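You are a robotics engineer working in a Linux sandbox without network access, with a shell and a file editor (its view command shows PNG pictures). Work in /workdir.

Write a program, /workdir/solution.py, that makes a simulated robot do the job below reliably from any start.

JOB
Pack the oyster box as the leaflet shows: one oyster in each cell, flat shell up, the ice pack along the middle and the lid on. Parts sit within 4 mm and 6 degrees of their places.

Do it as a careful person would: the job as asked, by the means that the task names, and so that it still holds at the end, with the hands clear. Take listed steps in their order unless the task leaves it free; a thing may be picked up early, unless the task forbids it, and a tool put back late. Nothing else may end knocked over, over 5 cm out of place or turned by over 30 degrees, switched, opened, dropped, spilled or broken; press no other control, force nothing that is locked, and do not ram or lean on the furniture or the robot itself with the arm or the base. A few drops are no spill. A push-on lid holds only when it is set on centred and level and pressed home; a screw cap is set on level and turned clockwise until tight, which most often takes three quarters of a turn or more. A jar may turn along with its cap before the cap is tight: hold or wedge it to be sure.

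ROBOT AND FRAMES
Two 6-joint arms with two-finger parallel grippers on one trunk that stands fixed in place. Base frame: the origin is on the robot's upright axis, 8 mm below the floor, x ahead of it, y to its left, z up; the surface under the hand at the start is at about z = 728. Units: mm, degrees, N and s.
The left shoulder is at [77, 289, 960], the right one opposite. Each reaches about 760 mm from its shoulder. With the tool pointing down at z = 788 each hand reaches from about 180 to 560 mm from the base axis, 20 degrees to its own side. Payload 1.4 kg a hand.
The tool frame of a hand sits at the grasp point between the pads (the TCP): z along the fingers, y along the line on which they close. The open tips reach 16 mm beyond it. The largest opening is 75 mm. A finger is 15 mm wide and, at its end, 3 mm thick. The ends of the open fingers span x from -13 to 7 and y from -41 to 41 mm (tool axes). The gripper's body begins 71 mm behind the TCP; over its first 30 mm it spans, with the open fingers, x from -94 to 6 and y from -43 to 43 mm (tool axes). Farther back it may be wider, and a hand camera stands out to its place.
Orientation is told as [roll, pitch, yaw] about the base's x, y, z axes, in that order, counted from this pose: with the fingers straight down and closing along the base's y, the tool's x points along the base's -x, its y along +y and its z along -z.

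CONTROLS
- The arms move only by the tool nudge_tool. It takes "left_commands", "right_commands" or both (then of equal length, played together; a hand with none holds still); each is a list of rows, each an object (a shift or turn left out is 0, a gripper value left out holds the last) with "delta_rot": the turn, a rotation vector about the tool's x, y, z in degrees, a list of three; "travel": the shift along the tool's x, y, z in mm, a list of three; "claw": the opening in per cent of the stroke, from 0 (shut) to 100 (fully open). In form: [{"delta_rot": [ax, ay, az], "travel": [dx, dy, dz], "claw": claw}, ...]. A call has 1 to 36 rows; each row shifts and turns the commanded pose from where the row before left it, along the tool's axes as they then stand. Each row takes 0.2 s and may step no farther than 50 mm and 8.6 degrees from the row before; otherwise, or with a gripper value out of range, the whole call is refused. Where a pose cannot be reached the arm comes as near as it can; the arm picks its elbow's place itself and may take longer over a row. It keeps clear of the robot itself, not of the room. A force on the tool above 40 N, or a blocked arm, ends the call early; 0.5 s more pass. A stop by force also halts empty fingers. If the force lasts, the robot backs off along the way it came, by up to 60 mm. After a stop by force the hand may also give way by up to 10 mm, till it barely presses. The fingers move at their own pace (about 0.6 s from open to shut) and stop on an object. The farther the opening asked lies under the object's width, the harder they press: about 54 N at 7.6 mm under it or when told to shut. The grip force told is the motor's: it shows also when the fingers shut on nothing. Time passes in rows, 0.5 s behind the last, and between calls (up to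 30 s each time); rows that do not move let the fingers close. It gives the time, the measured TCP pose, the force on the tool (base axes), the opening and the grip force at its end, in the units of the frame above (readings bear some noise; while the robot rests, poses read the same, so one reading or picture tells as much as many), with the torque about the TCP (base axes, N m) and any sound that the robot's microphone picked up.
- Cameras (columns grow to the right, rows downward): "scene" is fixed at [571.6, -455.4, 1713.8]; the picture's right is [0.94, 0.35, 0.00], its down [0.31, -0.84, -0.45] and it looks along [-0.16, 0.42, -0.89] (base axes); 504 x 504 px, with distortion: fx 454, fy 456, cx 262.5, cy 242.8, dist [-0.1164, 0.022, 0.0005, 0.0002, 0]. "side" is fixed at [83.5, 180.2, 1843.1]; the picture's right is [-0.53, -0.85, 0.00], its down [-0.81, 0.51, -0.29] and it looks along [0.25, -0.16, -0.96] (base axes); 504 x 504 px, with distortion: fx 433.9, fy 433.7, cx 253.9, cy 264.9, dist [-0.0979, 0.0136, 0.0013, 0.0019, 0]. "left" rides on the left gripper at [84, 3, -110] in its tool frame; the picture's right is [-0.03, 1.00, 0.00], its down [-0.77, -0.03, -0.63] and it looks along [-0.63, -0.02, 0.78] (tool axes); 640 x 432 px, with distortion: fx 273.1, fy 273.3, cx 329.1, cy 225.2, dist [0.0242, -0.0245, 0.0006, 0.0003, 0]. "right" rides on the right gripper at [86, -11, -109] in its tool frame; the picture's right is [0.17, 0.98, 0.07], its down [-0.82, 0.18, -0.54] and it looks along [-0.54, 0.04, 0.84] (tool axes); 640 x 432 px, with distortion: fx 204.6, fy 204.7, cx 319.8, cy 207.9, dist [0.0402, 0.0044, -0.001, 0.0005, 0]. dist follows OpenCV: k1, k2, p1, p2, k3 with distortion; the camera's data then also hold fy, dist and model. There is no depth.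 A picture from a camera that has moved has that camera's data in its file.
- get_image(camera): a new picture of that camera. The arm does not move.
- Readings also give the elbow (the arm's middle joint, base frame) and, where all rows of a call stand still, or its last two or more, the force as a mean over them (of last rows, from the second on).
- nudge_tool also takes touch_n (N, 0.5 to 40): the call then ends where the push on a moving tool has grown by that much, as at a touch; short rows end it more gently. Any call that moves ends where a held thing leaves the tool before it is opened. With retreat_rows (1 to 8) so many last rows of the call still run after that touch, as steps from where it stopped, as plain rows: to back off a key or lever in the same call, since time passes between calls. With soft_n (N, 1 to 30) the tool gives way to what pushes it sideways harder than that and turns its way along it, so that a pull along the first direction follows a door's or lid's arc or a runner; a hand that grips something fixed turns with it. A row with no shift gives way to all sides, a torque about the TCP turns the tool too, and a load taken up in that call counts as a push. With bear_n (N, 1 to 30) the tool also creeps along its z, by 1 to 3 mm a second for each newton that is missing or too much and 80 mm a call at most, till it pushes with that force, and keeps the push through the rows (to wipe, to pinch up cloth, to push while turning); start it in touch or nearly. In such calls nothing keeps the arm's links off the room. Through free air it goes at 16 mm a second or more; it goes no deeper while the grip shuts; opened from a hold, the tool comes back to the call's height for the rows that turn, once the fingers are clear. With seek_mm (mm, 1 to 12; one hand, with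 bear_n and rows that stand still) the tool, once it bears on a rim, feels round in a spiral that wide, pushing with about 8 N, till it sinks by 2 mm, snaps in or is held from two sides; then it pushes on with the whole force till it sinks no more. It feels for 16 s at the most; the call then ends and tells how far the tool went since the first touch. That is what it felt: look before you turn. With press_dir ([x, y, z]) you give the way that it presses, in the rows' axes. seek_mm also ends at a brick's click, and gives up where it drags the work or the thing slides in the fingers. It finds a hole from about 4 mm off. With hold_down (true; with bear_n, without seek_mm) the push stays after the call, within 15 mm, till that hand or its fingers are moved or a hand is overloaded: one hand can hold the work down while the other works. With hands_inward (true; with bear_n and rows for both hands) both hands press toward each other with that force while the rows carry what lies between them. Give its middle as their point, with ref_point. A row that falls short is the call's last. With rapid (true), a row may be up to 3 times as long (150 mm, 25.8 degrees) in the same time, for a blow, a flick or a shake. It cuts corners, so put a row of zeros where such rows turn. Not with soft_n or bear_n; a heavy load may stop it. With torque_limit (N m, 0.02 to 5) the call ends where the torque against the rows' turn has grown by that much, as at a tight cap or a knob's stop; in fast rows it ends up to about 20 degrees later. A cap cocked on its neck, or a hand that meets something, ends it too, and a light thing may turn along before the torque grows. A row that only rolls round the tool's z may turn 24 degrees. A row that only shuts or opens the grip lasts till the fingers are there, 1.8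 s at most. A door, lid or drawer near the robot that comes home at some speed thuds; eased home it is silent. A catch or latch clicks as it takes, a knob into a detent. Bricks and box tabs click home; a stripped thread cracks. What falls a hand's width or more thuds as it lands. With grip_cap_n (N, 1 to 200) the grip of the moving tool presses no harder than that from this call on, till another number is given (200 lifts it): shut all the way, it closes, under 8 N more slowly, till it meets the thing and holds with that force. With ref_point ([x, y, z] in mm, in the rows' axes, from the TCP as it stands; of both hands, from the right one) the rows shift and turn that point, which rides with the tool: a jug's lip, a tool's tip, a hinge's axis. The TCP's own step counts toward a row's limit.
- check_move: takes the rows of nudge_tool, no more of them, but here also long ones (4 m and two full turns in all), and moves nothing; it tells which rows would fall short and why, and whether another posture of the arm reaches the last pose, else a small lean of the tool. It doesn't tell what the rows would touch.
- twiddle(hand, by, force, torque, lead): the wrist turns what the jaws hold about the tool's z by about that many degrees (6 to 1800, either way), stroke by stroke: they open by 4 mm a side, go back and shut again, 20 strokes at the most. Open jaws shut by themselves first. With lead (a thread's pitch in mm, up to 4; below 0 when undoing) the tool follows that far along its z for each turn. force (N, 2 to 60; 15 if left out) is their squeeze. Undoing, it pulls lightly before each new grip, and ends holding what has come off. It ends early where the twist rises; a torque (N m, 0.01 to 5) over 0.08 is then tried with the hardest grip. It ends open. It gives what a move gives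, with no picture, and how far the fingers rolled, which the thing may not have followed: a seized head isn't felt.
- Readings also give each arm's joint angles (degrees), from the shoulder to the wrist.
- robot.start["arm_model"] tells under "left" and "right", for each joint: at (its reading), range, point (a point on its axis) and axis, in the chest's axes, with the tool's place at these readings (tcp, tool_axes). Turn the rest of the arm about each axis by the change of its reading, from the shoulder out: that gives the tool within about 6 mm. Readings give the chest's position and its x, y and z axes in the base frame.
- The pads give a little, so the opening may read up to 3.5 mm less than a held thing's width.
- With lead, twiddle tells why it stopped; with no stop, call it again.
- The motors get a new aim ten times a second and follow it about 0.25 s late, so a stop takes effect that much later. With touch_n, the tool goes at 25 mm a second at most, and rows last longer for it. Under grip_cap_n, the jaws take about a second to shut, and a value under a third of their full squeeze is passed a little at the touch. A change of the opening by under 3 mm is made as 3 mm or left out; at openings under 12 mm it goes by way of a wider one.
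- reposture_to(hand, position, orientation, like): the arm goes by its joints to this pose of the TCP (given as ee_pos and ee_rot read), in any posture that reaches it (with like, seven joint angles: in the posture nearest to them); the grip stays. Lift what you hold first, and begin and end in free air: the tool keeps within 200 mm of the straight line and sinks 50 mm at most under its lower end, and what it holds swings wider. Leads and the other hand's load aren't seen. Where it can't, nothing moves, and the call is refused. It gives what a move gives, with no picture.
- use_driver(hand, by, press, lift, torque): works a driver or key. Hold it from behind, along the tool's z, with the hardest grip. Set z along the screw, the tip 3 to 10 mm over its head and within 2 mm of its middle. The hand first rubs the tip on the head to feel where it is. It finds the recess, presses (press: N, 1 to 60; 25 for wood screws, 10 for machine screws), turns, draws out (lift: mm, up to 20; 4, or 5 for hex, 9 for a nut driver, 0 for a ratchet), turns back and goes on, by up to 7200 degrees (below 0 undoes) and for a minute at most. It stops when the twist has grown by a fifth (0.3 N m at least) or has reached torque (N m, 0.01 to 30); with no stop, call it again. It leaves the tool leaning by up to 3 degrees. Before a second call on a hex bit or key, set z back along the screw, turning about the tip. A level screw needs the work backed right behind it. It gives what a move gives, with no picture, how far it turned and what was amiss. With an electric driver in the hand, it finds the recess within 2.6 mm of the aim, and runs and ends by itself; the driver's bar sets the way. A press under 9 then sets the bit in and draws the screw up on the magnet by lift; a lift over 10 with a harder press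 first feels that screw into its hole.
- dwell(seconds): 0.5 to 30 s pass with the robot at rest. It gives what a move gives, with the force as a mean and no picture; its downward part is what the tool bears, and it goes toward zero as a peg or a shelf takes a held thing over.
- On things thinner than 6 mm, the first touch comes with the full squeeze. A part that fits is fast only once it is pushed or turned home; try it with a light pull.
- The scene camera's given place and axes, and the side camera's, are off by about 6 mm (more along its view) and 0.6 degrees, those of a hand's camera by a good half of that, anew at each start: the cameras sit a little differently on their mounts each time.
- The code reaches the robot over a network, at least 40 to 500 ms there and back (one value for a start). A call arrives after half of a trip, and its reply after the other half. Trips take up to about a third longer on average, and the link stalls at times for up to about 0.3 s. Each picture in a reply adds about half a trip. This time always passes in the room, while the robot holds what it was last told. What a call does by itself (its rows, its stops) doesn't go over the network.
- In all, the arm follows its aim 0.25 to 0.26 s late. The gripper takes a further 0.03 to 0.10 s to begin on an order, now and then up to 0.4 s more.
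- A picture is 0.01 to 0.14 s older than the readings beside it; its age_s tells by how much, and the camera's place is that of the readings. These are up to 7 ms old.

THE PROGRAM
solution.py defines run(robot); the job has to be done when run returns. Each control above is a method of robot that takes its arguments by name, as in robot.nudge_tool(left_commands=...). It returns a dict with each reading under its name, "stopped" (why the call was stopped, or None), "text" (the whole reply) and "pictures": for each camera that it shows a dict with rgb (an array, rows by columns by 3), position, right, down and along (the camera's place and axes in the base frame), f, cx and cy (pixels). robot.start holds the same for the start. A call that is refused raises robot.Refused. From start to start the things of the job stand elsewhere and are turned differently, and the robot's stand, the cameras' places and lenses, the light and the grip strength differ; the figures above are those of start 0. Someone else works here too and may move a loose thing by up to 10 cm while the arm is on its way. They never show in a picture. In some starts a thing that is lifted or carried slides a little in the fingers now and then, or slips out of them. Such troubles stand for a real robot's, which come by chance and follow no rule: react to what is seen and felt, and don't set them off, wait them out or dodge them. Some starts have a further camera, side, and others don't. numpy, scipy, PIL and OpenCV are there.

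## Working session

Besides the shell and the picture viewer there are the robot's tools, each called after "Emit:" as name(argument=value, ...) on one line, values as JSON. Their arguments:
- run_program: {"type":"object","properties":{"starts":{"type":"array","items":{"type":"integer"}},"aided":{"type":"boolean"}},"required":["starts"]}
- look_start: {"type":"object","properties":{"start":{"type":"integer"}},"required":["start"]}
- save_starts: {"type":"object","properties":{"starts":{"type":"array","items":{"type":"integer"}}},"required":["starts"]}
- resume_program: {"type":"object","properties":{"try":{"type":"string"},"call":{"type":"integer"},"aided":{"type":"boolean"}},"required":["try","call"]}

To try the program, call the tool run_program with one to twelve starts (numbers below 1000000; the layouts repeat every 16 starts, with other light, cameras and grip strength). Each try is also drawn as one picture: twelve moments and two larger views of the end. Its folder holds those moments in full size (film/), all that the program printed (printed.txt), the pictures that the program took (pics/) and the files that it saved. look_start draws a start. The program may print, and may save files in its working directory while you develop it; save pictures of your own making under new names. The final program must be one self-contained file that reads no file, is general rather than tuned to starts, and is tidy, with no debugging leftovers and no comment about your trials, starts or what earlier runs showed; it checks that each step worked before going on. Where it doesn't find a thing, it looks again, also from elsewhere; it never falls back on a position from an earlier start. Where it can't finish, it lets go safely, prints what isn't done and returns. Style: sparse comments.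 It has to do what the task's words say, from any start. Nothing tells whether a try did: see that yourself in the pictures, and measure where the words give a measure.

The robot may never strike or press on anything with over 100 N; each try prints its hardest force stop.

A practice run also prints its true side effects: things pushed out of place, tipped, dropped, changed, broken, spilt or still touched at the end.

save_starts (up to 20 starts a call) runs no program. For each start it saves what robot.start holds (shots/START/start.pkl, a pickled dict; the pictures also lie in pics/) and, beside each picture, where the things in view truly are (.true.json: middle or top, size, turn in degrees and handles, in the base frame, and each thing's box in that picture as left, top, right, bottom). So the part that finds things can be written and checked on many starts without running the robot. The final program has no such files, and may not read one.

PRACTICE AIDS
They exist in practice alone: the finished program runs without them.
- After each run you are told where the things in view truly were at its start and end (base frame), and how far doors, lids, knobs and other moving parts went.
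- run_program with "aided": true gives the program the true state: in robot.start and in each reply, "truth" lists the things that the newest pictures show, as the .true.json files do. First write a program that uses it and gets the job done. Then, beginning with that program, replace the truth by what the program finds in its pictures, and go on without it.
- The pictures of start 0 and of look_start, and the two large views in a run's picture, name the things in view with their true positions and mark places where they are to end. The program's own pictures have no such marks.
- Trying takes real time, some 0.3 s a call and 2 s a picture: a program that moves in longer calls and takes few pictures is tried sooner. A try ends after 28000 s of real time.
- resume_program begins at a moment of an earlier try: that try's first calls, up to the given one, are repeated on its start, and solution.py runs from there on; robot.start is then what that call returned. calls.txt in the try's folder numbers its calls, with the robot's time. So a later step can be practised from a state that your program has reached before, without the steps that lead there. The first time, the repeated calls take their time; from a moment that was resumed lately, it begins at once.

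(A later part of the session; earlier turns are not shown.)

```bash
cd /workdir && ls . src dev runs | head -120 && wc -l src/*.py && cat dev/build.py dev/x_1.py dev/hooks.py dev/ed.py
```

```text
.:
dev
pics
runs
shots
solution.py
src
start0
v

dev:
al.py
ba.py
ba2.py
ba3.py
ba4.py
base.py
build.py
ed.py
fr.py
fr2.py
fr3.py
geo0.py
geo1.py
hooks.py
kin.py
lg.sh
mont.py
off.py
old
shapefit.py
sy.sh
t_all.py
t_box.py
t_cal.py
t_col.py
t_div.py
t_find.py
t_find2.py
t_ice.py
t_o3.py
t_o4.py
t_oy.py
t_oy2.py
t_pat.py
t_pat2.py
t_pat3.py
t_plan.py
t_plan2.py
t_rest.py
t_s.py
t_z.py
t_z2.py
top.py
tr.py
truth.py
x_1.py
x_2.py
x_3.py
x_fric.py
x_survey.py

runs:
002_start6
004_start0
004_start4
004_start6
004_start8
005_start15
005_start9
006_start6
007_start16
007_start17
007_start18
007_start19
007_start20
007_start21
007_start22
007_start23
008_start24
008_start25
008_start26
008_start27
008_start28
008_start29
008_start30
008_start31
009_start24
009_start26
010_start24
010_start27
011_start27
012_start32
012_start35
012_start40
012_start41
013_start40
014_start40
015_start32
015_start40
016_start32
016_start35
016_start40
016_start41
017_start33
017_start36
017_start37
017_start39
017_start43
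017_start45

src:
01_base.py
02_models.py
03_view.py
04_fit.py
05_calibrate.py
06_search.py
07_arm.py
  236 src/01_base.py
  135 src/02_models.py
   86 src/03_view.py
  208 src/04_fit.py
  111 src/05_calibrate.py
  213 src/06_search.py
  198 src/07_arm.py
  285 src/08_plan.py
  401 src/09_job.py
 1873 total
import sys,glob
s=''.join(open(f).read() for f in sorted(glob.glob('/workdir/src/*.py')))
for f in sys.argv[1:]:s+='\n'+open(f'/workdir/dev/{f}.py').read()
compile(s,'solution.py','exec');open('/workdir/solution.py','w').write(s)
RESUME={}
def run(robot):
    key=round(robot.start['time_s'])
    job=begin(robot,RESUME.get(key))
    try:
        if key not in RESUME:job.persist(job.survey,3)
        elif len(RESUME[key])>2:job.recover()
        for step in STEPS:
            if step[0] in job.left_to_do:job.pack(*step)
    except Exception:P(_tb.format_exc())
    try:
        for arm in job.arms:job.park(arm)
    except Exception:P(_tb.format_exc())
    L('END',job.left_to_do)


# ---- dev hooks
import pickle as _pickle, time as _time
np.set_printoptions(precision=2, suppress=True, linewidth=200)
_out = open('out.txt', 'w')
_truth = open('truth.pkl', 'wb')
def P(*a): print(*a, file=_out, flush=True)
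class Spy:
    def __init__(s, robot):
        s.r = robot; s.start = robot.start; s.Refused = robot.Refused; s.n = 0; s.f = open('texts.txt', 'w'); s.truth = robot.start.get('truth'); s.t = 0
    def __getstate__(s): return {}
    def __getattr__(s, name):
        if name.startswith('__'): raise AttributeError(name)
        def call(**k):
            t = _time.time(); r = getattr(s.r, name)(**k); s.n += 1; s.t = r.get('time_s', s.t)
            if r.get('truth') and name == 'get_image': _pickle.dump((s.n, r['truth']), _truth); _truth.flush()
            print(s.n, name, {a: len(b) if 'commands' in a else b for a, b in k.items()}, 'real %.1f' % (_time.time() - t), r['text'].replace('\n', ' | '), file=s.f, flush=True)
            return r
        return call
import os as _os, glob as _glob, traceback as _tb
_G = {'spy': None, 'depth': 0, 'k': 0}
def _err(a, b):
    t = to_twist(shift(*-b[:3, 3]) @ a @ inverse(b) @ shift(*b[:3, 3])); return '[%.1f %.1f %.1f|%.1f %.1f %.1f]' % tuple(t)
def L(*a): P('%d t%.0f' % (_G['spy'].n, _G['spy'].t) + ' ' * _G['depth'], *a)
def _wrap(cls, name, before=None, after=None):
    f = getattr(cls, name) if cls else globals()[name]
    def g(*a, **k):
        if before: before(*a, **k)
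        _G['depth'] += 1
        try: r = f(*a, **k)
        finally: _G['depth'] -= 1
        if after: after(r, *a, **k)
        return r
    setattr(cls, name, g) if cls else globals().__setitem__(name, g)
_follow = open('follow.pkl', 'wb'); _aligns = open('aligns.pkl', 'wb')
def _b_follow(s, *a, **k): _G['from'] = s.angles
def _a_follow(r, s, path, *a, **k): _pickle.dump((_G['spy'].n, s.side, _G['from'], np.array(path), r, s.angles, s.friction.copy(), s.load and s.load.kind), _follow); _follow.flush()
_wrap(Arm, 'follow', _b_follow, _a_follow)
_wrap(Arm, 'steer', lambda s, p, *a, **k: _G.update(e=_err(s.pose, p)), lambda r, s, p, *a, **k: L('steer', _G['e'], '->', _err(s.pose, p)))
_wrap(Arm, 'press', lambda s, *a, **k: _G.update(p=s.pose), lambda r, s, f, *a, **k: L('press', f, 'moved', _err(s.pose, _G['p'])))
_wrap(Arm, 'set_gap', None, lambda r, s, g, *a, **k: L('gap %.1f -> %.1f F %.0f' % (g, s.gap, s.reading('gripper_force'))))
_wrap(Arm, 'read', None, lambda r, s, rep: [L('TEXT', l) for l in rep.get('text', '').split('\n') if any(w in l.lower() for w in ('sound', 'heard', 'short', 'stop', 'click', 'thud'))] if _G['spy'] else 0)
def _desc(g): return 'x%.0f p%.0f r%.0f' % (apply(g, PAD)[0], np.arcsin(g[2, 0]) / DEG, np.arcsin(g[2, 1]) / DEG)
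_wrap(Job, 'grip', lambda s, l: L('GRIP', l.arm.side, l.part.kind, l.part.pose[:3, 3].round(), _desc(l.taking), 'to', l.goal[:3, 3].round()))
_wrap(Job, 'put', lambda s, e: L('PUT', e.part.kind))
_wrap(Errand, 'expect_below', lambda s, h: L('height %.1f' % s.height))
_wrap(Errand, 'wiggle', None, lambda r, s, t, b, *a: L('wiggled', _err(s.arm.pose, s.hand(b))))
_wrap(Job, 'misfit', None, lambda r, s, p, slot: r < 5 and L('MISFIT %.2f' % r, p.kind, min((to_twist(inverse(g) @ p.pose).round(1) for g in s.table.the('box').pose @ slot), key=lambda t: abs(t[5]))))
_wrap(Job, 'recover', lambda s: L('RECOVER', s.part.kind))
_wrap(Job, 'locate', None, lambda r, s, p: L('LOCATED', p.kind, p.pose[:3, 3].round()))
_wrap(Job, 'advance', lambda s, *a: save(s))
_wrap(Job, 'recover', lambda s: save(s))
_wrap(Table, 'find_pan', lambda s, v, p: _pickle.dump([_bare(x) for x in v], open('views.pkl', 'wb')))
_print = print
def print(*a, **k):
    if not k: L('SAY', *a)
    _print(*a, **k)
def _bare(v):
    v = copy(v); v.arm = None; v.rgb = cv2.imencode('.jpg', v.rgb[..., ::-1], [1, 97])[1]; return v
def _lite(p): return (p.kind, p.pose.copy()) if isinstance(p, Part) and p.kind != 'pan' else None
def _b_align(part, *a, **k): _G['a'] = part.pose
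def _a_align(r, part, views, scene, spread, *a, **k):
    if _G.get('quiet'): return
    _G['k'] += 1; L('align#%d' % _G['k'], part.kind, '%.2f %.0f' % r, to_twist(inverse(_G['a']) @ part.pose).round(1))
    _pickle.dump((_G['k'], _G['job'].table.scale, part.kind, _G['a'], part.pose, [_bare(v) for v in views], [_lite(p) for p in scene if p is not part and _lite(p)], spread), _aligns); _aligns.flush()
_wrap(None, 'recognise', _b_align, _a_align)
_wrap(Table, 'search', None, lambda r, s, p, *a: L('SEARCH', p.kind, r[0].pose[:3, 3].round(), '%.2f %.0f' % r[1]))
_wrap(None, 'best_fit', lambda *a, **k: _G.update(quiet=1), lambda r, *a, **k: _G.update(quiet=0))
def save(job):
    keep = [(a.robot, a.reply) for a in job.arms]
    for a in job.arms: a.robot, a.reply = None, {k: v for k, v in a.reply.items() if k != 'pictures'}
    _pickle.dump(job, open('ck_%d.pkl' % _G['spy'].n, 'wb')); L('ck')
    for a, k in zip(job.arms, keep): a.robot, a.reply = k
class _Un(_pickle.Unpickler):
    def find_class(s, m, n): return globals()[n] if n in globals() and isinstance(globals()[n], type) and 'numpy' not in m else super().find_class(m, n)
def begin(robot, resume=None):
    import sys, types
    if __name__ not in sys.modules or getattr(sys.modules[__name__], 'Job', 0) is not Job:
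        m = types.ModuleType('sol_dev'); m.__dict__.update(globals()); sys.modules['sol_dev'] = m
        for c in list(globals().values()):
            if isinstance(c, type) and c.__module__ == __name__: c.__module__ = 'sol_dev'
    robot = _G['spy'] = Spy(robot)
    if resume:
        job = _Un(open(f'/workdir/runs/{resume[0]}/ck_{resume[1]}.pkl', 'rb')).load(); robot.n = resume[1]
        for a in job.arms: a.robot = robot; a.read(robot.start)
    else: job = Job(robot)
    _G['job'] = job
    return job
"""small editing helper"""
import glob
class F:
    def __init__(s,n):s.p=glob.glob(f'/workdir/src/{n:02d}_*.py')[0] if isinstance(n,int) else '/workdir/dev/'+n;s.s=open(s.p).read()
    def r(s,a,b,n=1):
        assert s.s.count(a)==n or(n==0 and a in s.s),(s.p,a,s.s.count(a));s.s=s.s.replace(a,b);return s.w()
    def span(s,a,b,t):
        i=s.s.index(a);j=s.s.index(b,i+1) if b else len(s.s);s.s=s.s[:i]+t+s.s[j:];return s.w()
    def w(s):open(s.p,'w').write(s.s);return s
```

```bash
cd /workdir && cat src/01_base.py src/02_models.py src/03_view.py
```

```text
"""Packs the oyster box: long divider, short dividers, six oysters, ice pack, lid.

Poses are 4 x 4 matrices in the base frame; lengths are in mm and angles in degrees.
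"""
import itertools
from collections import namedtuple
from copy import copy
from functools import lru_cache

import cv2
import numpy as np
from scipy.linalg import block_diag
from scipy.ndimage import gaussian_filter, gaussian_filter1d
from scipy.optimize import linear_sum_assignment
from scipy.sparse import csr_matrix
from scipy.spatial import ConvexHull
from scipy.spatial.transform import Rotation

DEG = np.pi / 180
UP = np.array([0.0, 0.0, 1.0])


class Trouble(Exception):
    """A step did not work out; the things have to be looked at afresh."""


# ---------------------------------------------------------------- geometry

def shift(x=0.0, y=0.0, z=0.0):
    pose = np.eye(4)
    pose[:3, 3] = x, y, z
    return pose


def turn_x(angle):
    c, s = np.cos(angle * DEG), np.sin(angle * DEG)
    return np.array([[1, 0, 0, 0], [0, c, -s, 0], [0, s, c, 0], [0, 0, 0, 1]])


def turn_y(angle):
    c, s = np.cos(angle * DEG), np.sin(angle * DEG)
    return np.array([[c, 0, s, 0], [0, 1, 0, 0], [-s, 0, c, 0], [0, 0, 0, 1]])


def turn_z(angle):
    c, s = np.cos(angle * DEG), np.sin(angle * DEG)
    return np.array([[c, -s, 0, 0], [s, c, 0, 0], [0, 0, 1, 0], [0, 0, 0, 1]])


def raised(pose, height):
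    return shift(z=height) @ pose


def inverse(pose):
    out = np.eye(4)
    out[:3, :3] = pose[:3, :3].T
    out[:3, 3] = -pose[:3, 3] @ pose[:3, :3]
    return out


def apply(pose, points):
    return np.asarray(points, float) @ pose[:3, :3].T + pose[:3, 3]


def from_twist(twist):
    pose = shift(*twist[:3])
    pose[:3, :3] = cv2.Rodrigues(np.asarray(twist[3:], float) * DEG)[0]
    return pose


def to_twist(pose):
    return np.r_[pose[:3, 3], Rotation.from_matrix(pose[:3, :3]).as_rotvec() / DEG]


def difference(a, b):
    """Distance and angle between two poses."""
    cosine = (np.sum(a[:3, :3] * b[:3, :3]) - 1) / 2
    return np.linalg.norm(a[:3, 3] - b[:3, 3]), np.arccos(min(1, max(-1, cosine))) / DEG


def between(a, b, length, angle):
    """Poses on the straight way from a (left out) to b, in steps of at most this size."""
    twist = to_twist(inverse(a) @ b)
    count = int(max(np.linalg.norm(twist[:3]) / length, np.linalg.norm(twist[3:]) / angle)) + 1
    return [a @ from_twist(twist * (k + 1) / count) for k in range(count)]


def yaw_of(pose):
    return np.arctan2(pose[1, 0], pose[0, 0]) / DEG


def levelled(pose, height):
    return shift(*pose[:2, 3], height) @ turn_z(yaw_of(pose))


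def tilt_of(pose):
    return np.arccos(min(1, max(-1, pose[2, 2]))) / DEG


def wrap(angle, period=360):
    return (angle + period / 2) % period - period / 2


def unit(vectors):
    return vectors / np.maximum(np.linalg.norm(vectors, axis=-1, keepdims=True), 1e-9)


def cuboid(x, y, z):
    """Corners of a box; each side is given as a span or as a half length."""
    return np.array(list(itertools.product(*[(-s, s) if np.isscalar(s) else s for s in (x, y, z)])), float)


def prism(outline, half_thickness):
    return np.array([(x, y, z) for x, z in outline for y in (-half_thickness, half_thickness)], float)


class Shape:
    """A solid made of convex pieces, with sample points along its edges."""

    def __init__(self, pieces, spacing=4.0):
        self.planes, self.starts, corners, samples = [], [], [], []
        for piece in pieces:
            hull = ConvexHull(piece)
            corners.append(hull.points[hull.vertices])
            self.starts.append(len(self.planes))
            self.planes.extend(np.unique(hull.equations.round(5), axis=0))
            for face, (simplex, neighbours) in enumerate(zip(hull.simplices, hull.neighbors)):
                for k, other in enumerate(neighbours):
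                    n1, n2 = hull.equations[face, :3], hull.equations[other, :3]
                    if other < face or n1 @ n2 > 0.99999:
                        continue
                    a, b = hull.points[np.delete(simplex, k)]
                    count = max(1, round(np.linalg.norm(b - a) / spacing))
                    samples += [(a + (b - a) * (i + 0.5) / count, unit(b - a), n1, n2) for i in range(count)]
        self.planes, self.pieces, self.corners = np.array(self.planes), corners, np.vstack(corners)
        points, tangents, n1, n2 = np.array(samples).transpose(1, 0, 2)
        cosine = np.sum(n1 * n2, 1)[:, None]
        real = np.ones(len(points), bool)
        if len(pieces) > 1:
            for a, b in ((n1, n2), (n2, n1)):
                real &= self.distance(points + 0.5 * unit(b - cosine * a) - 0.001 * a) > 0
        self.points, self.tangents, self.faces = points[real], tangents[real], (n1[real], n2[real])
        self.sharp = cosine[real, 0] < 0.6
        self.surface = np.vstack([self.corners, self.points])
        self.low, self.high = self.corners.min(0), self.corners.max(0)
        self.middle = (self.low + self.high) / 2
        self.radius = np.linalg.norm(self.corners - self.middle, axis=1).max()

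    def distance(self, points):
        """Lower bound of the distance to the solid; negative inside."""
        height = points @ self.planes[:, :3].T + self.planes[:, 3]
        return np.maximum.reduceat(height, self.starts, axis=1).min(1)

    def hides(self, eye, points):
        rays = points - eye
        hidden = np.zeros(len(points), bool)
        near = np.linalg.norm(np.cross(unit(rays), self.middle - eye), axis=1) < self.radius
        if near.any():
            rate = rays[near] @ self.planes[:, :3].T + 1e-9
            when = -(self.planes[:, :3] @ eye + self.planes[:, 3] + 0.05) / rate
            enter = np.maximum.reduceat(np.where(rate < 0, when, 0), self.starts, axis=1)
            leave = np.minimum.reduceat(np.where(rate > 0, when, 1), self.starts, axis=1)
            hidden[near] = (np.maximum(enter, 0) < np.minimum(leave, 1)).any(1)
        return hidden


# ---------------------------------------------------------------- arm kinematics

DOWN = np.diag([-1.0, 1.0, -1.0, 1.0])
SHOULDER = {"left": shift(60, 300, 960), "right": shift(60, -300, 960)}
UPPER_ARM, FOREARM, WRIST_DROP = 264.0, (245.0, 60.0), 74.0
FLANGE_TO_TOOL = shift(-44, 0, -166.3) @ DOWN
JOINT_LOW = np.array([-135, -75, 24, -85, -84, -114.0])
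JOINT_HIGH = np.array([135, 112, 165, 85, 84, 114.0])
MOTOR_GAIN = np.array([80, 80, 80, 10, 10, 10]) * DEG
STROKE = 75.0


def link_poses(side, q):
    """Frames of the upper arm, forearm, wrist and tool."""
    upper = SHOULDER[side] @ turn_z(q[0]) @ shift(20) @ turn_y(q[1])
    fore = upper @ shift(z=UPPER_ARM) @ turn_y(q[2] - 90)
    wrist = fore @ shift(FOREARM[0], 0, FOREARM[1]) @ turn_y(q[3] - 90)
    return np.array([upper, fore, wrist, wrist @ shift(z=-WRIST_DROP) @ turn_x(q[4]) @ turn_z(q[5]) @ FLANGE_TO_TOOL])


def forward(side, q):
    return link_poses(side, q)[-1]


def backward(side, poses):
    """Joint angles for one tool pose or an array of them; NaN where it is too far away."""
    flange = inverse(SHOULDER[side]) @ poses @ inverse(FLANGE_TO_TOOL)
    x, y, z = np.moveaxis(flange[..., :3, :], (-2, -1), (0, 1))
    heading = np.arctan2(y[3], x[3])
    x, y = np.cos(heading) * x + np.sin(heading) * y, np.cos(heading) * y - np.sin(heading) * x
    pitch = np.arctan2(x[2], z[2])
    out, up = x[3] + WRIST_DROP * np.sin(pitch) - 20, z[3] + WRIST_DROP * np.cos(pitch)
    fore = np.hypot(*FOREARM)
    cosine = (out ** 2 + up ** 2 - UPPER_ARM ** 2 - fore ** 2) / (2 * UPPER_ARM * fore)
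    bend = np.arccos(np.where(np.abs(cosine) <= 1, cosine, np.nan))
    shoulder = np.arctan2(out, up) - np.arctan2(fore * np.sin(bend), UPPER_ARM + fore * cosine)
    elbow = bend + np.arctan2(FOREARM[1], FOREARM[0])
    return np.stack([heading, shoulder, elbow, pitch + np.pi - shoulder - elbow,
                     -np.arcsin(np.clip(y[2], -1, 1)), np.arctan2(y[0], y[1])], -1) / DEG


def joint_room(q):
    """Degrees to the nearest joint limit; negative where the arm cannot go."""
    return np.nan_to_num(np.minimum(q - JOINT_LOW, JOINT_HIGH - q).min(-1), nan=-99)


def gravity_torque(q):
    shoulder, fore, pitch = np.moveaxis(np.cumsum(q[..., 1:4], -1) - (0, 14, 180), -1, 0) * DEG
    roll = q[..., 4] * DEG
    wrist = (0.9 + 0.6 * np.cos(roll)) * np.sin(pitch) - 0.1 * np.cos(pitch)
    elbow = wrist - 4.9 * np.sin(fore)
    none = np.zeros_like(roll)
    return np.stack([none, elbow - 8.4 * np.sin(shoulder), elbow, wrist, 0.6 * np.sin(roll) * np.cos(pitch), none], -1)


# Rows: joint zero errors, give per N m, error at the shoulder, error at the tool.
ERROR_MEAN = np.array([[0] * 6, [0.32, 0.045, 0.03, 0.55, 0.6, 0.55], [0] * 6, [0] * 6])
ERROR_SPREAD = np.array([[1, 0.7, 0.7, 3, 1.5, 3], [0.08, 0.03, 0.04, 0.15, 0.2, 0.15],
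                         [12, 8, 12, 1.2, 1.2, 0.5], [5, 3, 5, 0.4, 0.4, 0.4]])


def shoulder_error(side, errors):
    return SHOULDER[side] @ from_twist(errors[2]) @ inverse(SHOULDER[side])


def true_links(side, errors, q, lag=0.0):
    """Where the links really are when the motors read q and trail their aim by lag."""
    torque = gravity_torque(q) + MOTOR_GAIN * lag
    *links, tool = shoulder_error(side, errors) @ link_poses(side, q + errors[0] - errors[1] * torque)
    return links + [tool @ from_twist(errors[3])]


# ---------------------------------------------------------------- shapes of the robot and of the things

def mirrored(pieces, *axes):
    for axis in axes:
        pieces = pieces + [piece * np.where(np.arange(3) == axis, -1, 1) for piece in pieces]
    return pieces


def rod(a, b, radius):
    along = unit(np.subtract(b, a))
    first = unit(np.cross(along, np.eye(3)[np.abs(along).argmin()]))
    angles = (np.arange(8)[:, None] + 0.5) * np.pi / 4
    ring = 1.05 * radius * (np.cos(angles) * first + np.sin(angles) * np.cross(along, first))
    return np.vstack([ring + a, ring + b])


def finger_pieces(gap):
    sections = [[(5, 0, 14.8), (5, 2.8, 14.8), (-6.7, 0, 13.4), (-6.7, 2.8, 13.4)]]
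    for z, back, inner, outer in ((-11, -24.6, 0, 6.7), (-47, -57.3, 2.2, 21.7), (-61, -67.3, 2.2, 25.8)):
        sections.append([(x, y, z) for x in (5.5, back) for y in (inner, outer)])
    return mirrored([np.array(a + b) + (0, gap / 2, 0) for a, b in zip(sections, sections[1:])], 1)


@lru_cache(None)
def hand_shape(gap):
    return Shape(finger_pieces(gap) + [
        prism([(6, -61), (6, -74), (-95, -74), (-95, -57), (-60, -46)], max(43, gap / 2 + 26)),
        cuboid((-94, 6), 43, (-101, -74)), rod((-44, 0, -101), (-44, 0, -195), 31)], 6)


def camera_shape(lens):
    return Shape([rod((-44, 0, -122), lens + (10, 0, -12), 9), cuboid(17, 16, 17) + lens + (8, 0, -11)], 8)


UPPER_ARM_SHAPE = Shape([rod((0, 0, 0), (0, 0, 264), 34), rod((0, -45, 264), (0, 45, 264), 36)], 12)
FOREARM_SHAPE = Shape([rod((0, 0, 0), (70, 0, 60), 38), rod((50, 0, 60), (275, 0, 60), 34)], 12)
WRIST_SHAPE = Shape([rod((0, -36, 0), (0, 36, 0), 31), rod((0, 0, 0), (65, 0, -50), 30),
                     rod((30, 0, -74), (92, 0, -74), 31)], 12)
TRUNK_SHAPE = Shape([cuboid((-130, 160), 440, (790, 868)), rod((-50, 0, 868), (-50, 0, 1800), 40)]
                    + mirrored([rod((60, 300, 868), (60, 300, 990), 50)], 1), 25)
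TOP_SHAPE = Shape([cuboid((0, 1400), 1200, (-100, 0))], 2000)

FLOOR, RIM, DIVIDER_TOP, LID_PLUG, LID_TOP = 6.0, 69.0, 46.0, 8.3, 11.8
BLOCK_PLATE, BLOCK_PITCH, ICE_LEVEL, PAN_RIM = 8.0, 35.6, 10.3, 19.0
CELLS = [(x, y) for x in (-83, 0, 83) for y in (-52, 52)]


def box_pieces():
    wall = [(0, 0), (0, RIM), (-3.5, RIM), (-6, RIM - 2.5), (-6, 0)]
    rib = [(2.5, FLOOR), (8.5, FLOOR), (8.5, 41), (5.2, 41), (2.5, 37)]
    return ([cuboid(129, 108, (0, FLOOR))]
            + mirrored([prism(wall, 108) + (129, 0, 0)], 0)
            + mirrored([prism(wall, 129)[:, [1, 0, 2]] + (0, 108, 0)], 1)
            + mirrored([prism(rib, 3.5)[:, [1, 0, 2]] + (119.5, 0, 0)], 0, 1)
            + mirrored([piece + (41, 98.5, 0) for piece in mirrored([prism(rib, 3.5)], 0)], 0, 1))


def oyster_pieces():
    angles = np.arange(16) * np.pi / 8
    outline = np.c_[0.6 + 41.3 * np.cos(angles), 24.9 * np.sin(angles) * (1 - 0.28 * np.cos(angles))]
    return [np.vstack([np.c_[outline * size, np.full(16, z)] for z, size in ((0, 0.4), (8, 0.8), (20, 1), (26, 0.6))])]


PIECES = {
    "fingers": finger_pieces(STROKE),
    "box": box_pieces(),
    "long divider": [cuboid(122, 2, (0, 20)), cuboid(38.5, 2, (0, 40))] + mirrored([cuboid((43.5, 122), 2, (0, 40))], 0),
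    "short divider": [cuboid(101, 2, (20, 40))] + mirrored([cuboid((2.5, 101), 2, (0, 40))], 0),
    "block": [cuboid(99.6, 46.8, (0, BLOCK_PLATE))]
             + mirrored([cuboid((67, 83), y, (BLOCK_PLATE, 20.3)) for y in ((3, 32.6), (38.6, 46.8))], 0, 1),
    "dividers": [cuboid(105, 42, (0, 36))],
    "oyster": oyster_pieces(),
    "ice pack": [np.vstack([cuboid(82.5, 24.5, (2.5, 15.5)), cuboid(80, 27, (2.5, 15.5)), cuboid(80, 24.5, (0, 18))])],
    "lid": [cuboid(122, 101, (0, LID_PLUG)), cuboid(129, 108, (LID_PLUG, LID_TOP)), cuboid(59.5, 7.7, (LID_TOP, 28.7))],
    "leaflet": [prism([(-110, 0), (110, 0), (68, 248)], 210)[:, [1, 0, 2]]],
}


def pan_pieces(x, y):
    return mirrored([cuboid((x - 8, x), y, (0, PAN_RIM))], 0) + mirrored([cuboid(x, (y - 8, y), (0, PAN_RIM))], 1)


@lru_cache(None)
def thing_shape(kind, scale):
    return Shape([piece * scale for piece in PIECES[kind]], {"leaflet": 10, "fingers": 2}.get(kind, 4))


class Solid:
    def __init__(self, shape, pose):
        self.shape, self.pose = shape, pose

    @property
    def middle(self):
        return apply(self.pose, self.shape.middle)

    @property
    def corners(self):
        return apply(self.pose, self.shape.corners)

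    def clearance(self, other, enough=30.0):
        """Roughly the distance between two solids; negative where they overlap."""
        least = enough
        if np.linalg.norm(self.middle - other.middle) < self.shape.radius + other.shape.radius + enough:
            for a, b in ((self, other), (other, self)):
                points = apply(inverse(b.pose) @ a.pose, a.shape.surface)
                points = points[np.all((points > b.shape.low - enough) & (points < b.shape.high + enough), 1)]
                if len(points):
                    least = min(least, b.shape.distance(points).min())
        return least


class Part(Solid):
    """A thing on the table. Its origin is the middle of its underside, and x runs along its length."""

    def __init__(self, kind, scale, pose=None):
        super().__init__(None, pose)
        self.kind, self.pattern, self.shadow_top = kind, None, -np.inf
        self.resize(scale)

    def resize(self, scale):
        self.scale = scale
        if self.kind in PIECES:
            self.shape = thing_shape(self.kind, 1.0 if self.kind == "leaflet" else round(scale, 3))

    def move(self, pose, riders=()):
        change = pose @ inverse(self.pose)
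        for each in (self, *riders):
            each.pose = from_twist(to_twist(change @ each.pose))

    def at(self, pose):
        twin = copy(self)
        twin.pose = pose
        return twin


# ---------------------------------------------------------------- pictures

PIXEL = 1 / 230
TABLE_GREEN = 95


def camera_pose(picture):
    pose = shift(*picture["position"])
    pose[:3, :3] = Rotation.from_matrix(np.c_[picture["right"], picture["down"], picture["along"]]).as_matrix()
    return pose


def sample(image, pixels):
    """Bilinear values of an image at (column, row) positions of any shape."""
    flat = pixels.reshape(-1, 2).astype(np.float32)
    padded = np.zeros((len(flat) // 1024 + 1, 1024, 2), np.float32)
    padded.reshape(-1, 2)[:len(flat)] = flat
    values = cv2.remap(image, padded, None, cv2.INTER_LINEAR, borderMode=cv2.BORDER_REPLICATE)
    return values.reshape((-1,) + image.shape[2:])[:len(flat)].reshape(pixels.shape[:-1] + image.shape[2:])


def hidden(eye, points, solids):
    result = np.zeros(len(points), bool)
    for solid in solids:
        back = inverse(solid.pose)
        result[~result] = solid.shape.hides(apply(back, eye), apply(back, points[~result]))
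    return result


class View:
    """A picture with its camera."""

    def __init__(self, picture):
        self.rgb, self.pose = np.ascontiguousarray(picture["rgb"]), camera_pose(picture)
        self.focal = np.array([picture["f"], picture.get("fy", picture["f"])])
        self.centre = np.array([picture["cx"], picture["cy"]])
        self.distortion = np.array(picture.get("dist", [0.0] * 5), float)
        self.size = np.array(self.rgb.shape[1::-1])
        self.free = np.ones(self.size[::-1] // 4 + 1, bool)
        self.arm = self.q = self.lag = None

    @property
    def eye(self):
        return self.pose[:3, 3]

    def project(self, points):
        local = (points - self.eye) @ self.pose[:3, :3]
        depth = np.maximum(local[..., 2], 1e-3)
        x, y = np.clip(local[..., 0] / depth, -9, 9), np.clip(local[..., 1] / depth, -9, 9)
        k1, k2, p1, p2, k3 = self.distortion
        r2 = np.minimum(x * x + y * y, 3.0)
        gain = 1 + r2 * (k1 + r2 * (k2 + r2 * k3))
        return np.stack([x * gain + 2 * p1 * x * y + p2 * (r2 + 2 * x * x),
                         y * gain + 2 * p2 * x * y + p1 * (r2 + 2 * y * y)], -1) * self.focal + self.centre

    def rays(self, pixels):
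        """Unit directions in the camera's own axes."""
        matrix = np.array([[self.focal[0], 0, self.centre[0]], [0, self.focal[1], self.centre[1]], [0, 0, 1]])
        flat = cv2.undistortPointsIter(np.array(pixels, float).reshape(-1, 1, 2), matrix, self.distortion,
                                       None, None, (3, 30, 1e-6)).reshape(-1, 2)
        return unit(np.c_[flat, np.ones(len(flat))])

    def mask(self, solids, margin=1):
        """Leaves out the pixels that these solids cover."""
        grid = np.indices(self.free.shape).reshape(2, -1).T[:, ::-1] * 4 + 1.5
        far = apply(self.pose, 3000 * self.rays(grid))
        covered = hidden(self.eye, far, solids).reshape(self.free.shape).astype(np.uint8)
        self.free = cv2.dilate(covered, np.ones((2 * margin + 1,) * 2)) == 0

    def contains(self, pixels):
        inside = np.all((pixels > 3) & (pixels < self.size - 4), axis=-1)
        inside &= np.sum(((pixels - self.centre) / self.focal) ** 2, -1) < 2.25
        cells = (pixels * inside[..., None] // 4).astype(int)
        return inside & self.free[cells[..., 1], cells[..., 0]]

    def sees(self, points, solids):
        seen = self.contains(self.project(points))
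        seen[seen] = ~hidden(self.eye, points[seen], solids)
        return seen

    def slopes(self, points, normals):
        """How far each point's picture moves along its normal per mm of the point."""
        here = self.project(points)
        return np.stack([np.sum((self.project(points + 0.1 * e) - here) * normals, 1) * 10 for e in np.eye(3)], 1)
```

```bash
cd /workdir && cat src/04_fit.py src/05_calibrate.py
```

```text
# ---------------------------------------------------------------- fitting shapes to edges

def ramp(value, zero, one):
    return np.clip((value - zero) / (one - zero), 0, 1)


def likeness(kind, colour):
    """How well colours suit a kind of thing, from 0 to 1."""
    red, green, blue = np.moveaxis(colour.astype(np.float32) + 8, -1, 0)
    warmth = np.log(red / blue)
    if kind == "fingers":
        return 0.6 + 0.4 * ramp(np.maximum(red, blue), 130, 80)
    if kind == "table":
        return ramp(warmth, -0.15, -0.35) * ramp(green, 1.6 * TABLE_GREEN, 1.35 * TABLE_GREEN)
    if kind == "ice pack":
        return ramp(warmth, 0.08, -0.2) * (0.25 + 0.75 * ramp(green, 0.9 * TABLE_GREEN, 1.45 * TABLE_GREEN))
    if kind == "ice":
        return ramp(np.abs(warmth - 0.03), 0.4, 0.25) * ramp(blue, 85, 115)
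    if kind == "oyster":
        return ramp(warmth, -0.1, 0.15) * ramp(np.log(red / green), 0.32, 0.2) * ramp(blue, 165, 110)
    if kind in ("block", "leaflet"):
        return ramp(warmth, -0.4, -0.1)
    return ramp(warmth, -0.1, 0.4)


class Edges:
    """The edge points of a part that a view can see."""

    def __init__(self, view, part, scene):
        shape = part.shape
        toward = unit(apply(inverse(part.pose), view.eye) - shape.points)
        first, second = (np.sum(toward * normal, 1) for normal in shape.faces)
        outline = first * second < 0
        lit = apply(part.pose, shape.points)[:, 2] > part.shadow_top
        chosen = np.flatnonzero((outline | (shape.sharp & (first > 0.05) & (second > 0.05))) & lit)
        lifted = apply(part.pose, shape.points[chosen] + 0.6 * toward[chosen])
        chosen = chosen[view.sees(lifted, [part] + [other for other in scene if other is not part])]
        self.view, self.part, self.local, self.outline = view, part, shape.points[chosen], outline[chosen]
        self.points = apply(part.pose, self.local)
        self.pixels = view.project(self.points)
        along = view.project(apply(part.pose, self.local + shape.tangents[chosen])) - self.pixels
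        self.length = np.clip(np.linalg.norm(along, axis=1), 0, 1.5)
        self.along = unit(along)
        outward = view.project(apply(part.pose, self.local + sum(n[chosen] for n in shape.faces))) - self.pixels
        normals = self.along[:, ::-1] * [1, -1]
        self.normals = normals * np.where(np.sum(normals * outward, 1) < 0, -1, 1)[:, None]
        self.slopes = view.slopes(self.points, self.normals)
        self.offsets = self.weights = np.zeros((0, 5))

    def search(self, reach):
        """Finds the strongest colour steps across each edge point, up to this many mm away."""
        if not len(self.points):
            return self
        half = int(np.clip(reach * np.linalg.norm(self.slopes, axis=1).max(), 2, 40)) + 3
        steps = np.arange(-half, half + 0.1, 0.5)
        grid = self.pixels[:, None] + steps[:, None] * self.normals[:, None]
        image = self.view.rgb.astype(np.float32)
        colour = sum(sample(image, grid + k * self.along[:, None]) for k in (-1.5, -0.5, 0.5, 1.5)) / 4
        change = np.linalg.norm(gaussian_filter1d(colour, 1.2, axis=1, order=1), axis=2)
        change *= 200 / (colour.max(2) + 60)
        before, after = np.roll(change, 1, 1), np.roll(change, -1, 1)
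        peak = (change > before) & (change >= after) & self.view.contains(grid) & (np.abs(steps) <= half - 2)
        suits = likeness(self.part.kind, colour)
        inner, outer = np.roll(suits, 3, 1), np.roll(suits, -3, 1)
        fitting = np.where(self.outline[:, None], inner * np.clip(0.5 + inner - outer, 0, 1), 0.5 * inner * outer)
        strength = peak * fitting * change ** 2 / (change ** 2 + 16)
        best = np.argsort(-strength, 1)[:, :5]
        refined = steps + 0.25 * (after - before) / np.maximum(2 * change - before - after, 1e-6) * peak
        self.offsets, self.weights = np.take_along_axis(refined, best, 1), np.take_along_axis(strength, best, 1)
        return self

    def jacobian(self, frame):
        """Pixels along the normals per unit of a twist in this frame."""
        slopes = self.slopes @ frame[:3, :3]
        return np.c_[slopes, np.cross(apply(inverse(frame), self.points), slopes) * DEG]

    def nearest(self, width):
        return nearest_steps(self.offsets, self.weights, np.zeros(len(self.offsets)), width)


def nearest_steps(offsets, weights, moved, width):
    votes = weights * np.exp(-0.5 * np.minimum(((offsets - moved[..., None]) / width) ** 2, 60))
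    return offsets[np.arange(len(offsets)), votes.argmax(-1)], votes.max(-1)


def best_twist(edges, frame, spread, guess, tries):
    """The twist in a frame that puts the most edge points on colour steps, given a prior around guess."""
    jacobian = np.vstack([e.jacobian(frame) for e in edges]) * spread
    offsets, weights = np.vstack([e.offsets for e in edges]), np.vstack([e.weights * e.length[:, None] for e in edges])
    stride = len(offsets) * tries // 24000 + 1
    jacobian, offsets, weights = jacobian[::stride], offsets[::stride], weights[::stride] * stride
    centre = guess / spread
    x = np.zeros((tries, 6))
    x[1:] = centre + np.random.default_rng(0).normal(size=(tries - 1, 6))
    widest = max(1.5, 0.4 * np.sqrt(np.mean(np.sum(jacobian ** 2, 1)))) if tries > 1 else 1.2
    for width in np.geomspace(widest, 0.7, 8):
        target, votes = nearest_steps(offsets, weights, x @ jacobian.T, width)
        weighted = jacobian.T * (votes / width ** 2)[:, None]
        x = np.linalg.solve(weighted @ jacobian + np.eye(6), weighted @ target[..., None] + centre[:, None])[..., 0]
    votes = nearest_steps(offsets, weights, x @ jacobian.T, 0.9)[1]
    return x[np.argmax(votes.sum(1) - 0.7 * np.sum((x - centre) ** 2, 1))] * spread


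Fit = namedtuple("Fit", "share length")


def support(parts, views, scene):
    """The share of the parts' visible outline that lies on colour steps, and that outline's length in points."""
    edges = [Edges(view, part, scene).search(3) for view in views for part in parts]
    votes = np.concatenate([e.nearest(2.2 if e.part.kind == "oyster" else 1.3)[1][e.outline] for e in edges])
    length = np.concatenate([e.length[e.outline] for e in edges])
    return Fit(float(np.minimum(4 * votes, 1) @ length / (length.sum() + 2)), float(length.sum()))


def align(part, views, scene, spread, tries=40, riders=()):
    """Moves the part and its riders onto their edges; spread is the doubt about its pose, in its own axes."""
    spread, prior = np.array(spread, float), part.pose
    reach = 2.5 * (spread[:3].max() + spread[3:].max() * DEG * part.shape.radius * 0.7)
    scene = [other for other in scene if other is not part] + [part, *riders]
    for count, distance in ((tries, reach), (1, 3)):
        edges = [Edges(view, each, scene).search(distance) for view in views for each in (part, *riders)]
        if sum(len(e.points) for e in edges) < 8:
            return Fit(0.0, 0.0)
        twist = best_twist(edges, part.pose, spread, to_twist(inverse(part.pose) @ prior), count)
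        part.move(part.pose @ from_twist(twist), riders)
    return support([part, *riders], views, scene)


def register(view, parts, scene, spread, tries=30):
    """Corrects the view's camera pose so that parts of known pose lie on their edges."""
    spread, prior = np.array(spread, float), view.pose
    reach = 2.5 * (spread[2] + spread[3] * DEG * np.linalg.norm(parts[0].middle - view.eye))
    for count, distance in ((tries, reach), (1, 3)):
        edges = [Edges(view, part, scene).search(distance) for part in parts]
        if sum(len(e.points) for e in edges) >= 20:
            twist = best_twist(edges, view.pose, spread, to_twist(inverse(prior) @ view.pose), count)
            view.pose = view.pose @ inverse(from_twist(twist))


class Pattern:
    """The growth rings on an oyster's top. They tell its pose even where its outline is too dark to see."""

    def __init__(self, part, view, scene):
        shape = part.shape
        grid = np.dstack(np.meshgrid(*[np.arange(a, b, 1.2) for a, b in zip(shape.low[:2], shape.high)], indexing="ij"))
        roof = shape.planes[shape.planes[:, 2] > 0.1]
        self.points = np.dstack([grid, np.min(-(grid @ roof[:, :2].T + roof[:, 3]) / roof[:, 2], -1)])
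        self.known = covers(shape.corners, grid, 2.5)
        self.known = self.seen(view, part.pose, scene)
        self.marks = self.relief(view, part.pose[None], self.known)[0]

    def seen(self, view, pose, scene):
        seen = view.sees(apply(pose, self.points.reshape(-1, 3)), scene).reshape(self.known.shape)
        return self.known & (cv2.erode(seen.astype(np.uint8), np.ones((3, 3))) > 0)

    def relief(self, view, poses, mask):
        """The fine changes of brightness over the top, for each of these poses."""
        def blurred(values, width):
            return gaussian_filter(values * mask, (0, width, width)) / (gaussian_filter(1.0 * mask, width) + 1e-6)

        points = self.points @ poses[:, None, :3, :3].swapaxes(2, 3) + poses[:, None, None, :3, 3]
        brightness = np.log(sample(view.rgb.mean(2).astype(np.float32), view.project(points)) + 10)
        fine = blurred(brightness, 0.7) - blurred(brightness, 2.5)
        return mask * fine / np.sqrt(blurred(fine ** 2, 4) + 1e-4)

    def match(self, pose, view, scene, spread):
        """The pose nearby at which the rings agree best with the view, and how well, up to 1."""
        random = np.random.default_rng(0)
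        centre, scatter, best = np.zeros(6), np.eye(6), 0.0
        for count in (500, 200, 100, 100, 100, 100, 100):
            mask = self.seen(view, pose @ from_twist(centre * spread), scene)
            if mask.sum() < 300:
                return pose, 0.0
            tries = random.multivariate_normal(centre, scatter, count)
            marks = self.relief(view, pose @ [from_twist(twist) for twist in tries * spread], mask)[:, mask]
            agreement = unit(marks) @ unit(self.marks[mask])
            elite = np.argsort(0.004 * np.sum(tries ** 2, 1) - agreement)[:12]
            centre, best = tries[elite].mean(0), agreement[elite[0]]
            scatter = np.cov(tries[elite].T) + 0.08 * scatter
        return pose @ from_twist(centre * spread), best


def recognise(part, views, scene, spread, tries=40, riders=()):
    """Like align, but by the part's pattern if that is known and shows; such a fit counts for more."""
    if part.pattern:
        pose, agreement = part.pattern.match(part.pose, views[-1], scene, spread)
        if agreement > 0.45:
            part.pose = pose
            return Fit(1 + agreement, 100.0)
    return align(part, views, scene, spread, tries, riders)


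def edge_equations(views, parts, scene, width):
    """Normal equations for a twist of each view and for a twist and a growth in per cent of each part."""
    size = 6 * len(views) + 7 * len(parts)
    matrix, vector = np.zeros((size, size)), np.zeros(size)
    for (i, view), (j, part) in itertools.product(enumerate(views), enumerate(parts)):
        edges = Edges(view, part, scene).search(3 * width)
        offsets, votes = edges.nearest(width)
        growth = np.sum(edges.slopes * (edges.points - part.pose[:3, 3]), 1) / 100
        jacobian = np.c_[-edges.jacobian(view.pose), edges.jacobian(part.pose), growth]
        weighted = jacobian.T * votes * edges.length / width ** 2
        index = np.r_[6 * i + np.arange(6), 6 * len(views) + 7 * j + np.arange(7)]
        matrix[np.ix_(index, index)] += weighted @ jacobian
        vector[index] += weighted @ offsets
    return matrix, vector


# ---------------------------------------------------------------- calibrating the arms from their own pictures

def trim_camera(arm, views):
    """Finds where the camera really sits, from the outline of the open fingers, and evens out its colours."""
    lens = arm.lens
    lens.rgb, lens.pose = np.median([view.rgb for view in views], 0), arm.stated_mount
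    register(lens, [Part("fingers", 1.0, np.eye(4))], [], (2.3, 2.3, 4.4, 0.15, 0.15, 0.2), 80)
    pixels = np.vstack([view.rgb[:200:4, ::4].reshape(-1, 3) for view in views]) + 1.0
    white = np.median(pixels[(pixels.min(1) > 0.75 * pixels.max(1)) & (pixels[:, 1] > 100)], 0)
    blue = np.median(pixels[pixels[:, 2] > 1.45 * pixels[:, 0]], 0)
    arm.mount, arm.gains = lens.pose, np.diag(white[1] / white * (TABLE_GREEN - 8) / blue[1])
    lens.mask([Solid(hand_shape(STROKE), np.eye(4))], 3)
    for view in views:
        view.rgb, view.free = cv2.transform(view.rgb, arm.gains), lens.free


def matched_rays(views):
    """For each feature found in two views: their numbers and the ray to it in each."""
    sift = cv2.SIFT_create(contrastThreshold=0.02, enable_precise_upscale=True)
    features, matches = [], []
    for view in views:
        points, descriptors = sift.detectAndCompute(cv2.cvtColor(view.rgb, cv2.COLOR_RGB2GRAY), None)
        pixels = np.array([point.pt for point in points])
        usable = view.contains(pixels)
        descriptors = np.sqrt(descriptors / (descriptors.sum(1, keepdims=True) + 1e-6))
        features.append((view.rays(pixels)[usable], descriptors[usable]))
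    for i, j in itertools.combinations(range(len(views)), 2):
        similarity = features[i][1] @ features[j][1].T
        if min(similarity.shape) < 12 or np.linalg.norm(views[i].eye - views[j].eye) < 20:
            continue
        partner = similarity.argmax(1)
        second, first = np.sort(np.partition(similarity, -2)[:, -2:]).T
        good = (1 - first < 0.64 * (1 - second)) & (similarity.argmax(0)[partner] == np.arange(len(partner)))
        if good.sum() < 12:
            continue
        a, b = features[i][0][good], features[j][0][partner[good]]
        agree = cv2.findEssentialMat(a[:, :2] / a[:, 2:], b[:, :2] / b[:, 2:], np.eye(3), cv2.USAC_FAST, 0.99,
                                     PIXEL, 300)[1]
        if agree is not None and agree.sum() >= 12:
            agree = agree[:, 0] > 0
            matches.append((np.full(agree.sum(), i), np.full(agree.sum(), j), a[agree], b[agree]))
    return [np.concatenate(column) for column in zip(*matches)]


def feature_equations(views, matches, width):
    """Normal equations for the twists of the views that make matched rays meet."""
    i, j, a, b = matches
    poses = np.array([view.pose for view in views])
    axes, baseline = poses[:, :3, :3], poses[j, :3, 3] - poses[i, :3, 3]
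    a, b = np.einsum("nij,nj->ni", axes[i], a), np.einsum("nij,nj->ni", axes[j], b)
    size = PIXEL * np.sqrt(np.sum(np.cross(baseline, a) ** 2 + np.cross(baseline, b) ** 2, 1, keepdims=True))
    miss = np.sum(baseline * np.cross(a, b), 1, keepdims=True) / size
    by_place = np.cross(a, b) / size - miss * baseline / np.sum(baseline ** 2, 1, keepdims=True)
    blocks = ((i, -by_place), (i, np.cross(a, np.cross(b, baseline)) * DEG / size),
              (j, by_place), (j, np.cross(b, np.cross(baseline, a)) * DEG / size))
    weight = 0.5 / width / (1 + (miss / width) ** 2)
    values = weight * np.hstack([np.einsum("ni,nij->nj", block, axes[k]) for k, block in blocks])
    columns = np.c_[6 * i[:, None] + np.arange(6), 6 * j[:, None] + np.arange(6)]
    jacobian = csr_matrix((values.ravel(), columns.ravel(), 12 * np.arange(len(i) + 1)), (len(i), 6 * len(views)))
    return (jacobian.T @ jacobian).toarray(), -jacobian.T @ (weight * miss)[:, 0]


class Calibration:
    """Adjusts the arms' errors until their pictures agree with each other and with the things' shapes."""

    def __init__(self, arms, views):
        self.arms, self.views, self.matches = arms, views, matched_rays(views)
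        self.wobble = np.zeros((len(views), 6))
        self.place_views()

    def camera(self, k, errors):
        view = self.views[k]
        return true_links(view.arm.side, errors, view.q, view.lag)[-1] @ view.arm.mount @ from_twist(self.wobble[k])

    def place_views(self):
        for k, view in enumerate(self.views):
            view.pose = self.camera(k, view.arm.errors)

    def influence(self):
        """Twists of the views per unit of each arm's errors and of each view's own wobble."""
        by_errors = np.zeros((len(self.views), 6, 2, 24))
        for k, view in enumerate(self.views):
            for n, nudge in enumerate(0.01 * np.eye(24).reshape(24, 4, 6)):
                m = inverse(view.pose) @ self.camera(k, view.arm.errors + nudge)
                by_errors[k, :, self.arms.index(view.arm), n] = 100 * np.r_[m[:3, 3], m[[2, 0, 1], [1, 2, 0]] / DEG]
        return np.c_[by_errors.reshape(-1, 48), np.eye(self.wobble.size)]

    def step(self, width, table=None, parts=()):
        """One round; the parts stand level on the table, whose height and scale are adjusted too."""
        count = self.wobble.size
        matrix, vector = edge_equations(self.views, parts, table.parts if parts else [], 1.5 * width)
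        feature_matrix, feature_vector = feature_equations(self.views, self.matches, width)
        matrix[:count, :count] += feature_matrix
        vector[:count] += feature_vector
        shared = np.vstack([np.zeros((count, 2))] + [np.eye(7)[:, [2, 6]]] * len(parts))
        influence = np.c_[block_diag(self.influence(), *[np.eye(7)[:, [0, 1, 5]]] * len(parts)), shared]
        loose = np.zeros(3 * len(parts) + 2)
        now = np.r_[np.ravel([arm.errors - ERROR_MEAN for arm in self.arms]), self.wobble.ravel(), loose]
        spread = np.r_[np.ravel([ERROR_SPREAD] * 2), np.tile(np.repeat([0.3, 0.06], 3), len(self.views)), loose + 20]
        change = np.linalg.solve(influence.T @ matrix @ influence + np.diag(spread ** -2),
                                 influence.T @ vector - now / spread ** 2)
        for arm, errors in zip(self.arms, change[:48].reshape(2, 4, 6)):
            arm.errors = arm.errors + errors
        self.wobble += change[48:48 + count].reshape(-1, 6)
        self.place_views()
        for part, (x, y, yaw) in zip(parts, change[48 + count:-2].reshape(-1, 3)):
            part.pose = part.pose @ shift(x, y) @ turn_z(yaw)
        if parts:
            table.resize(table.height + change[-2], table.scale * (1 + change[-1] / 100))
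```

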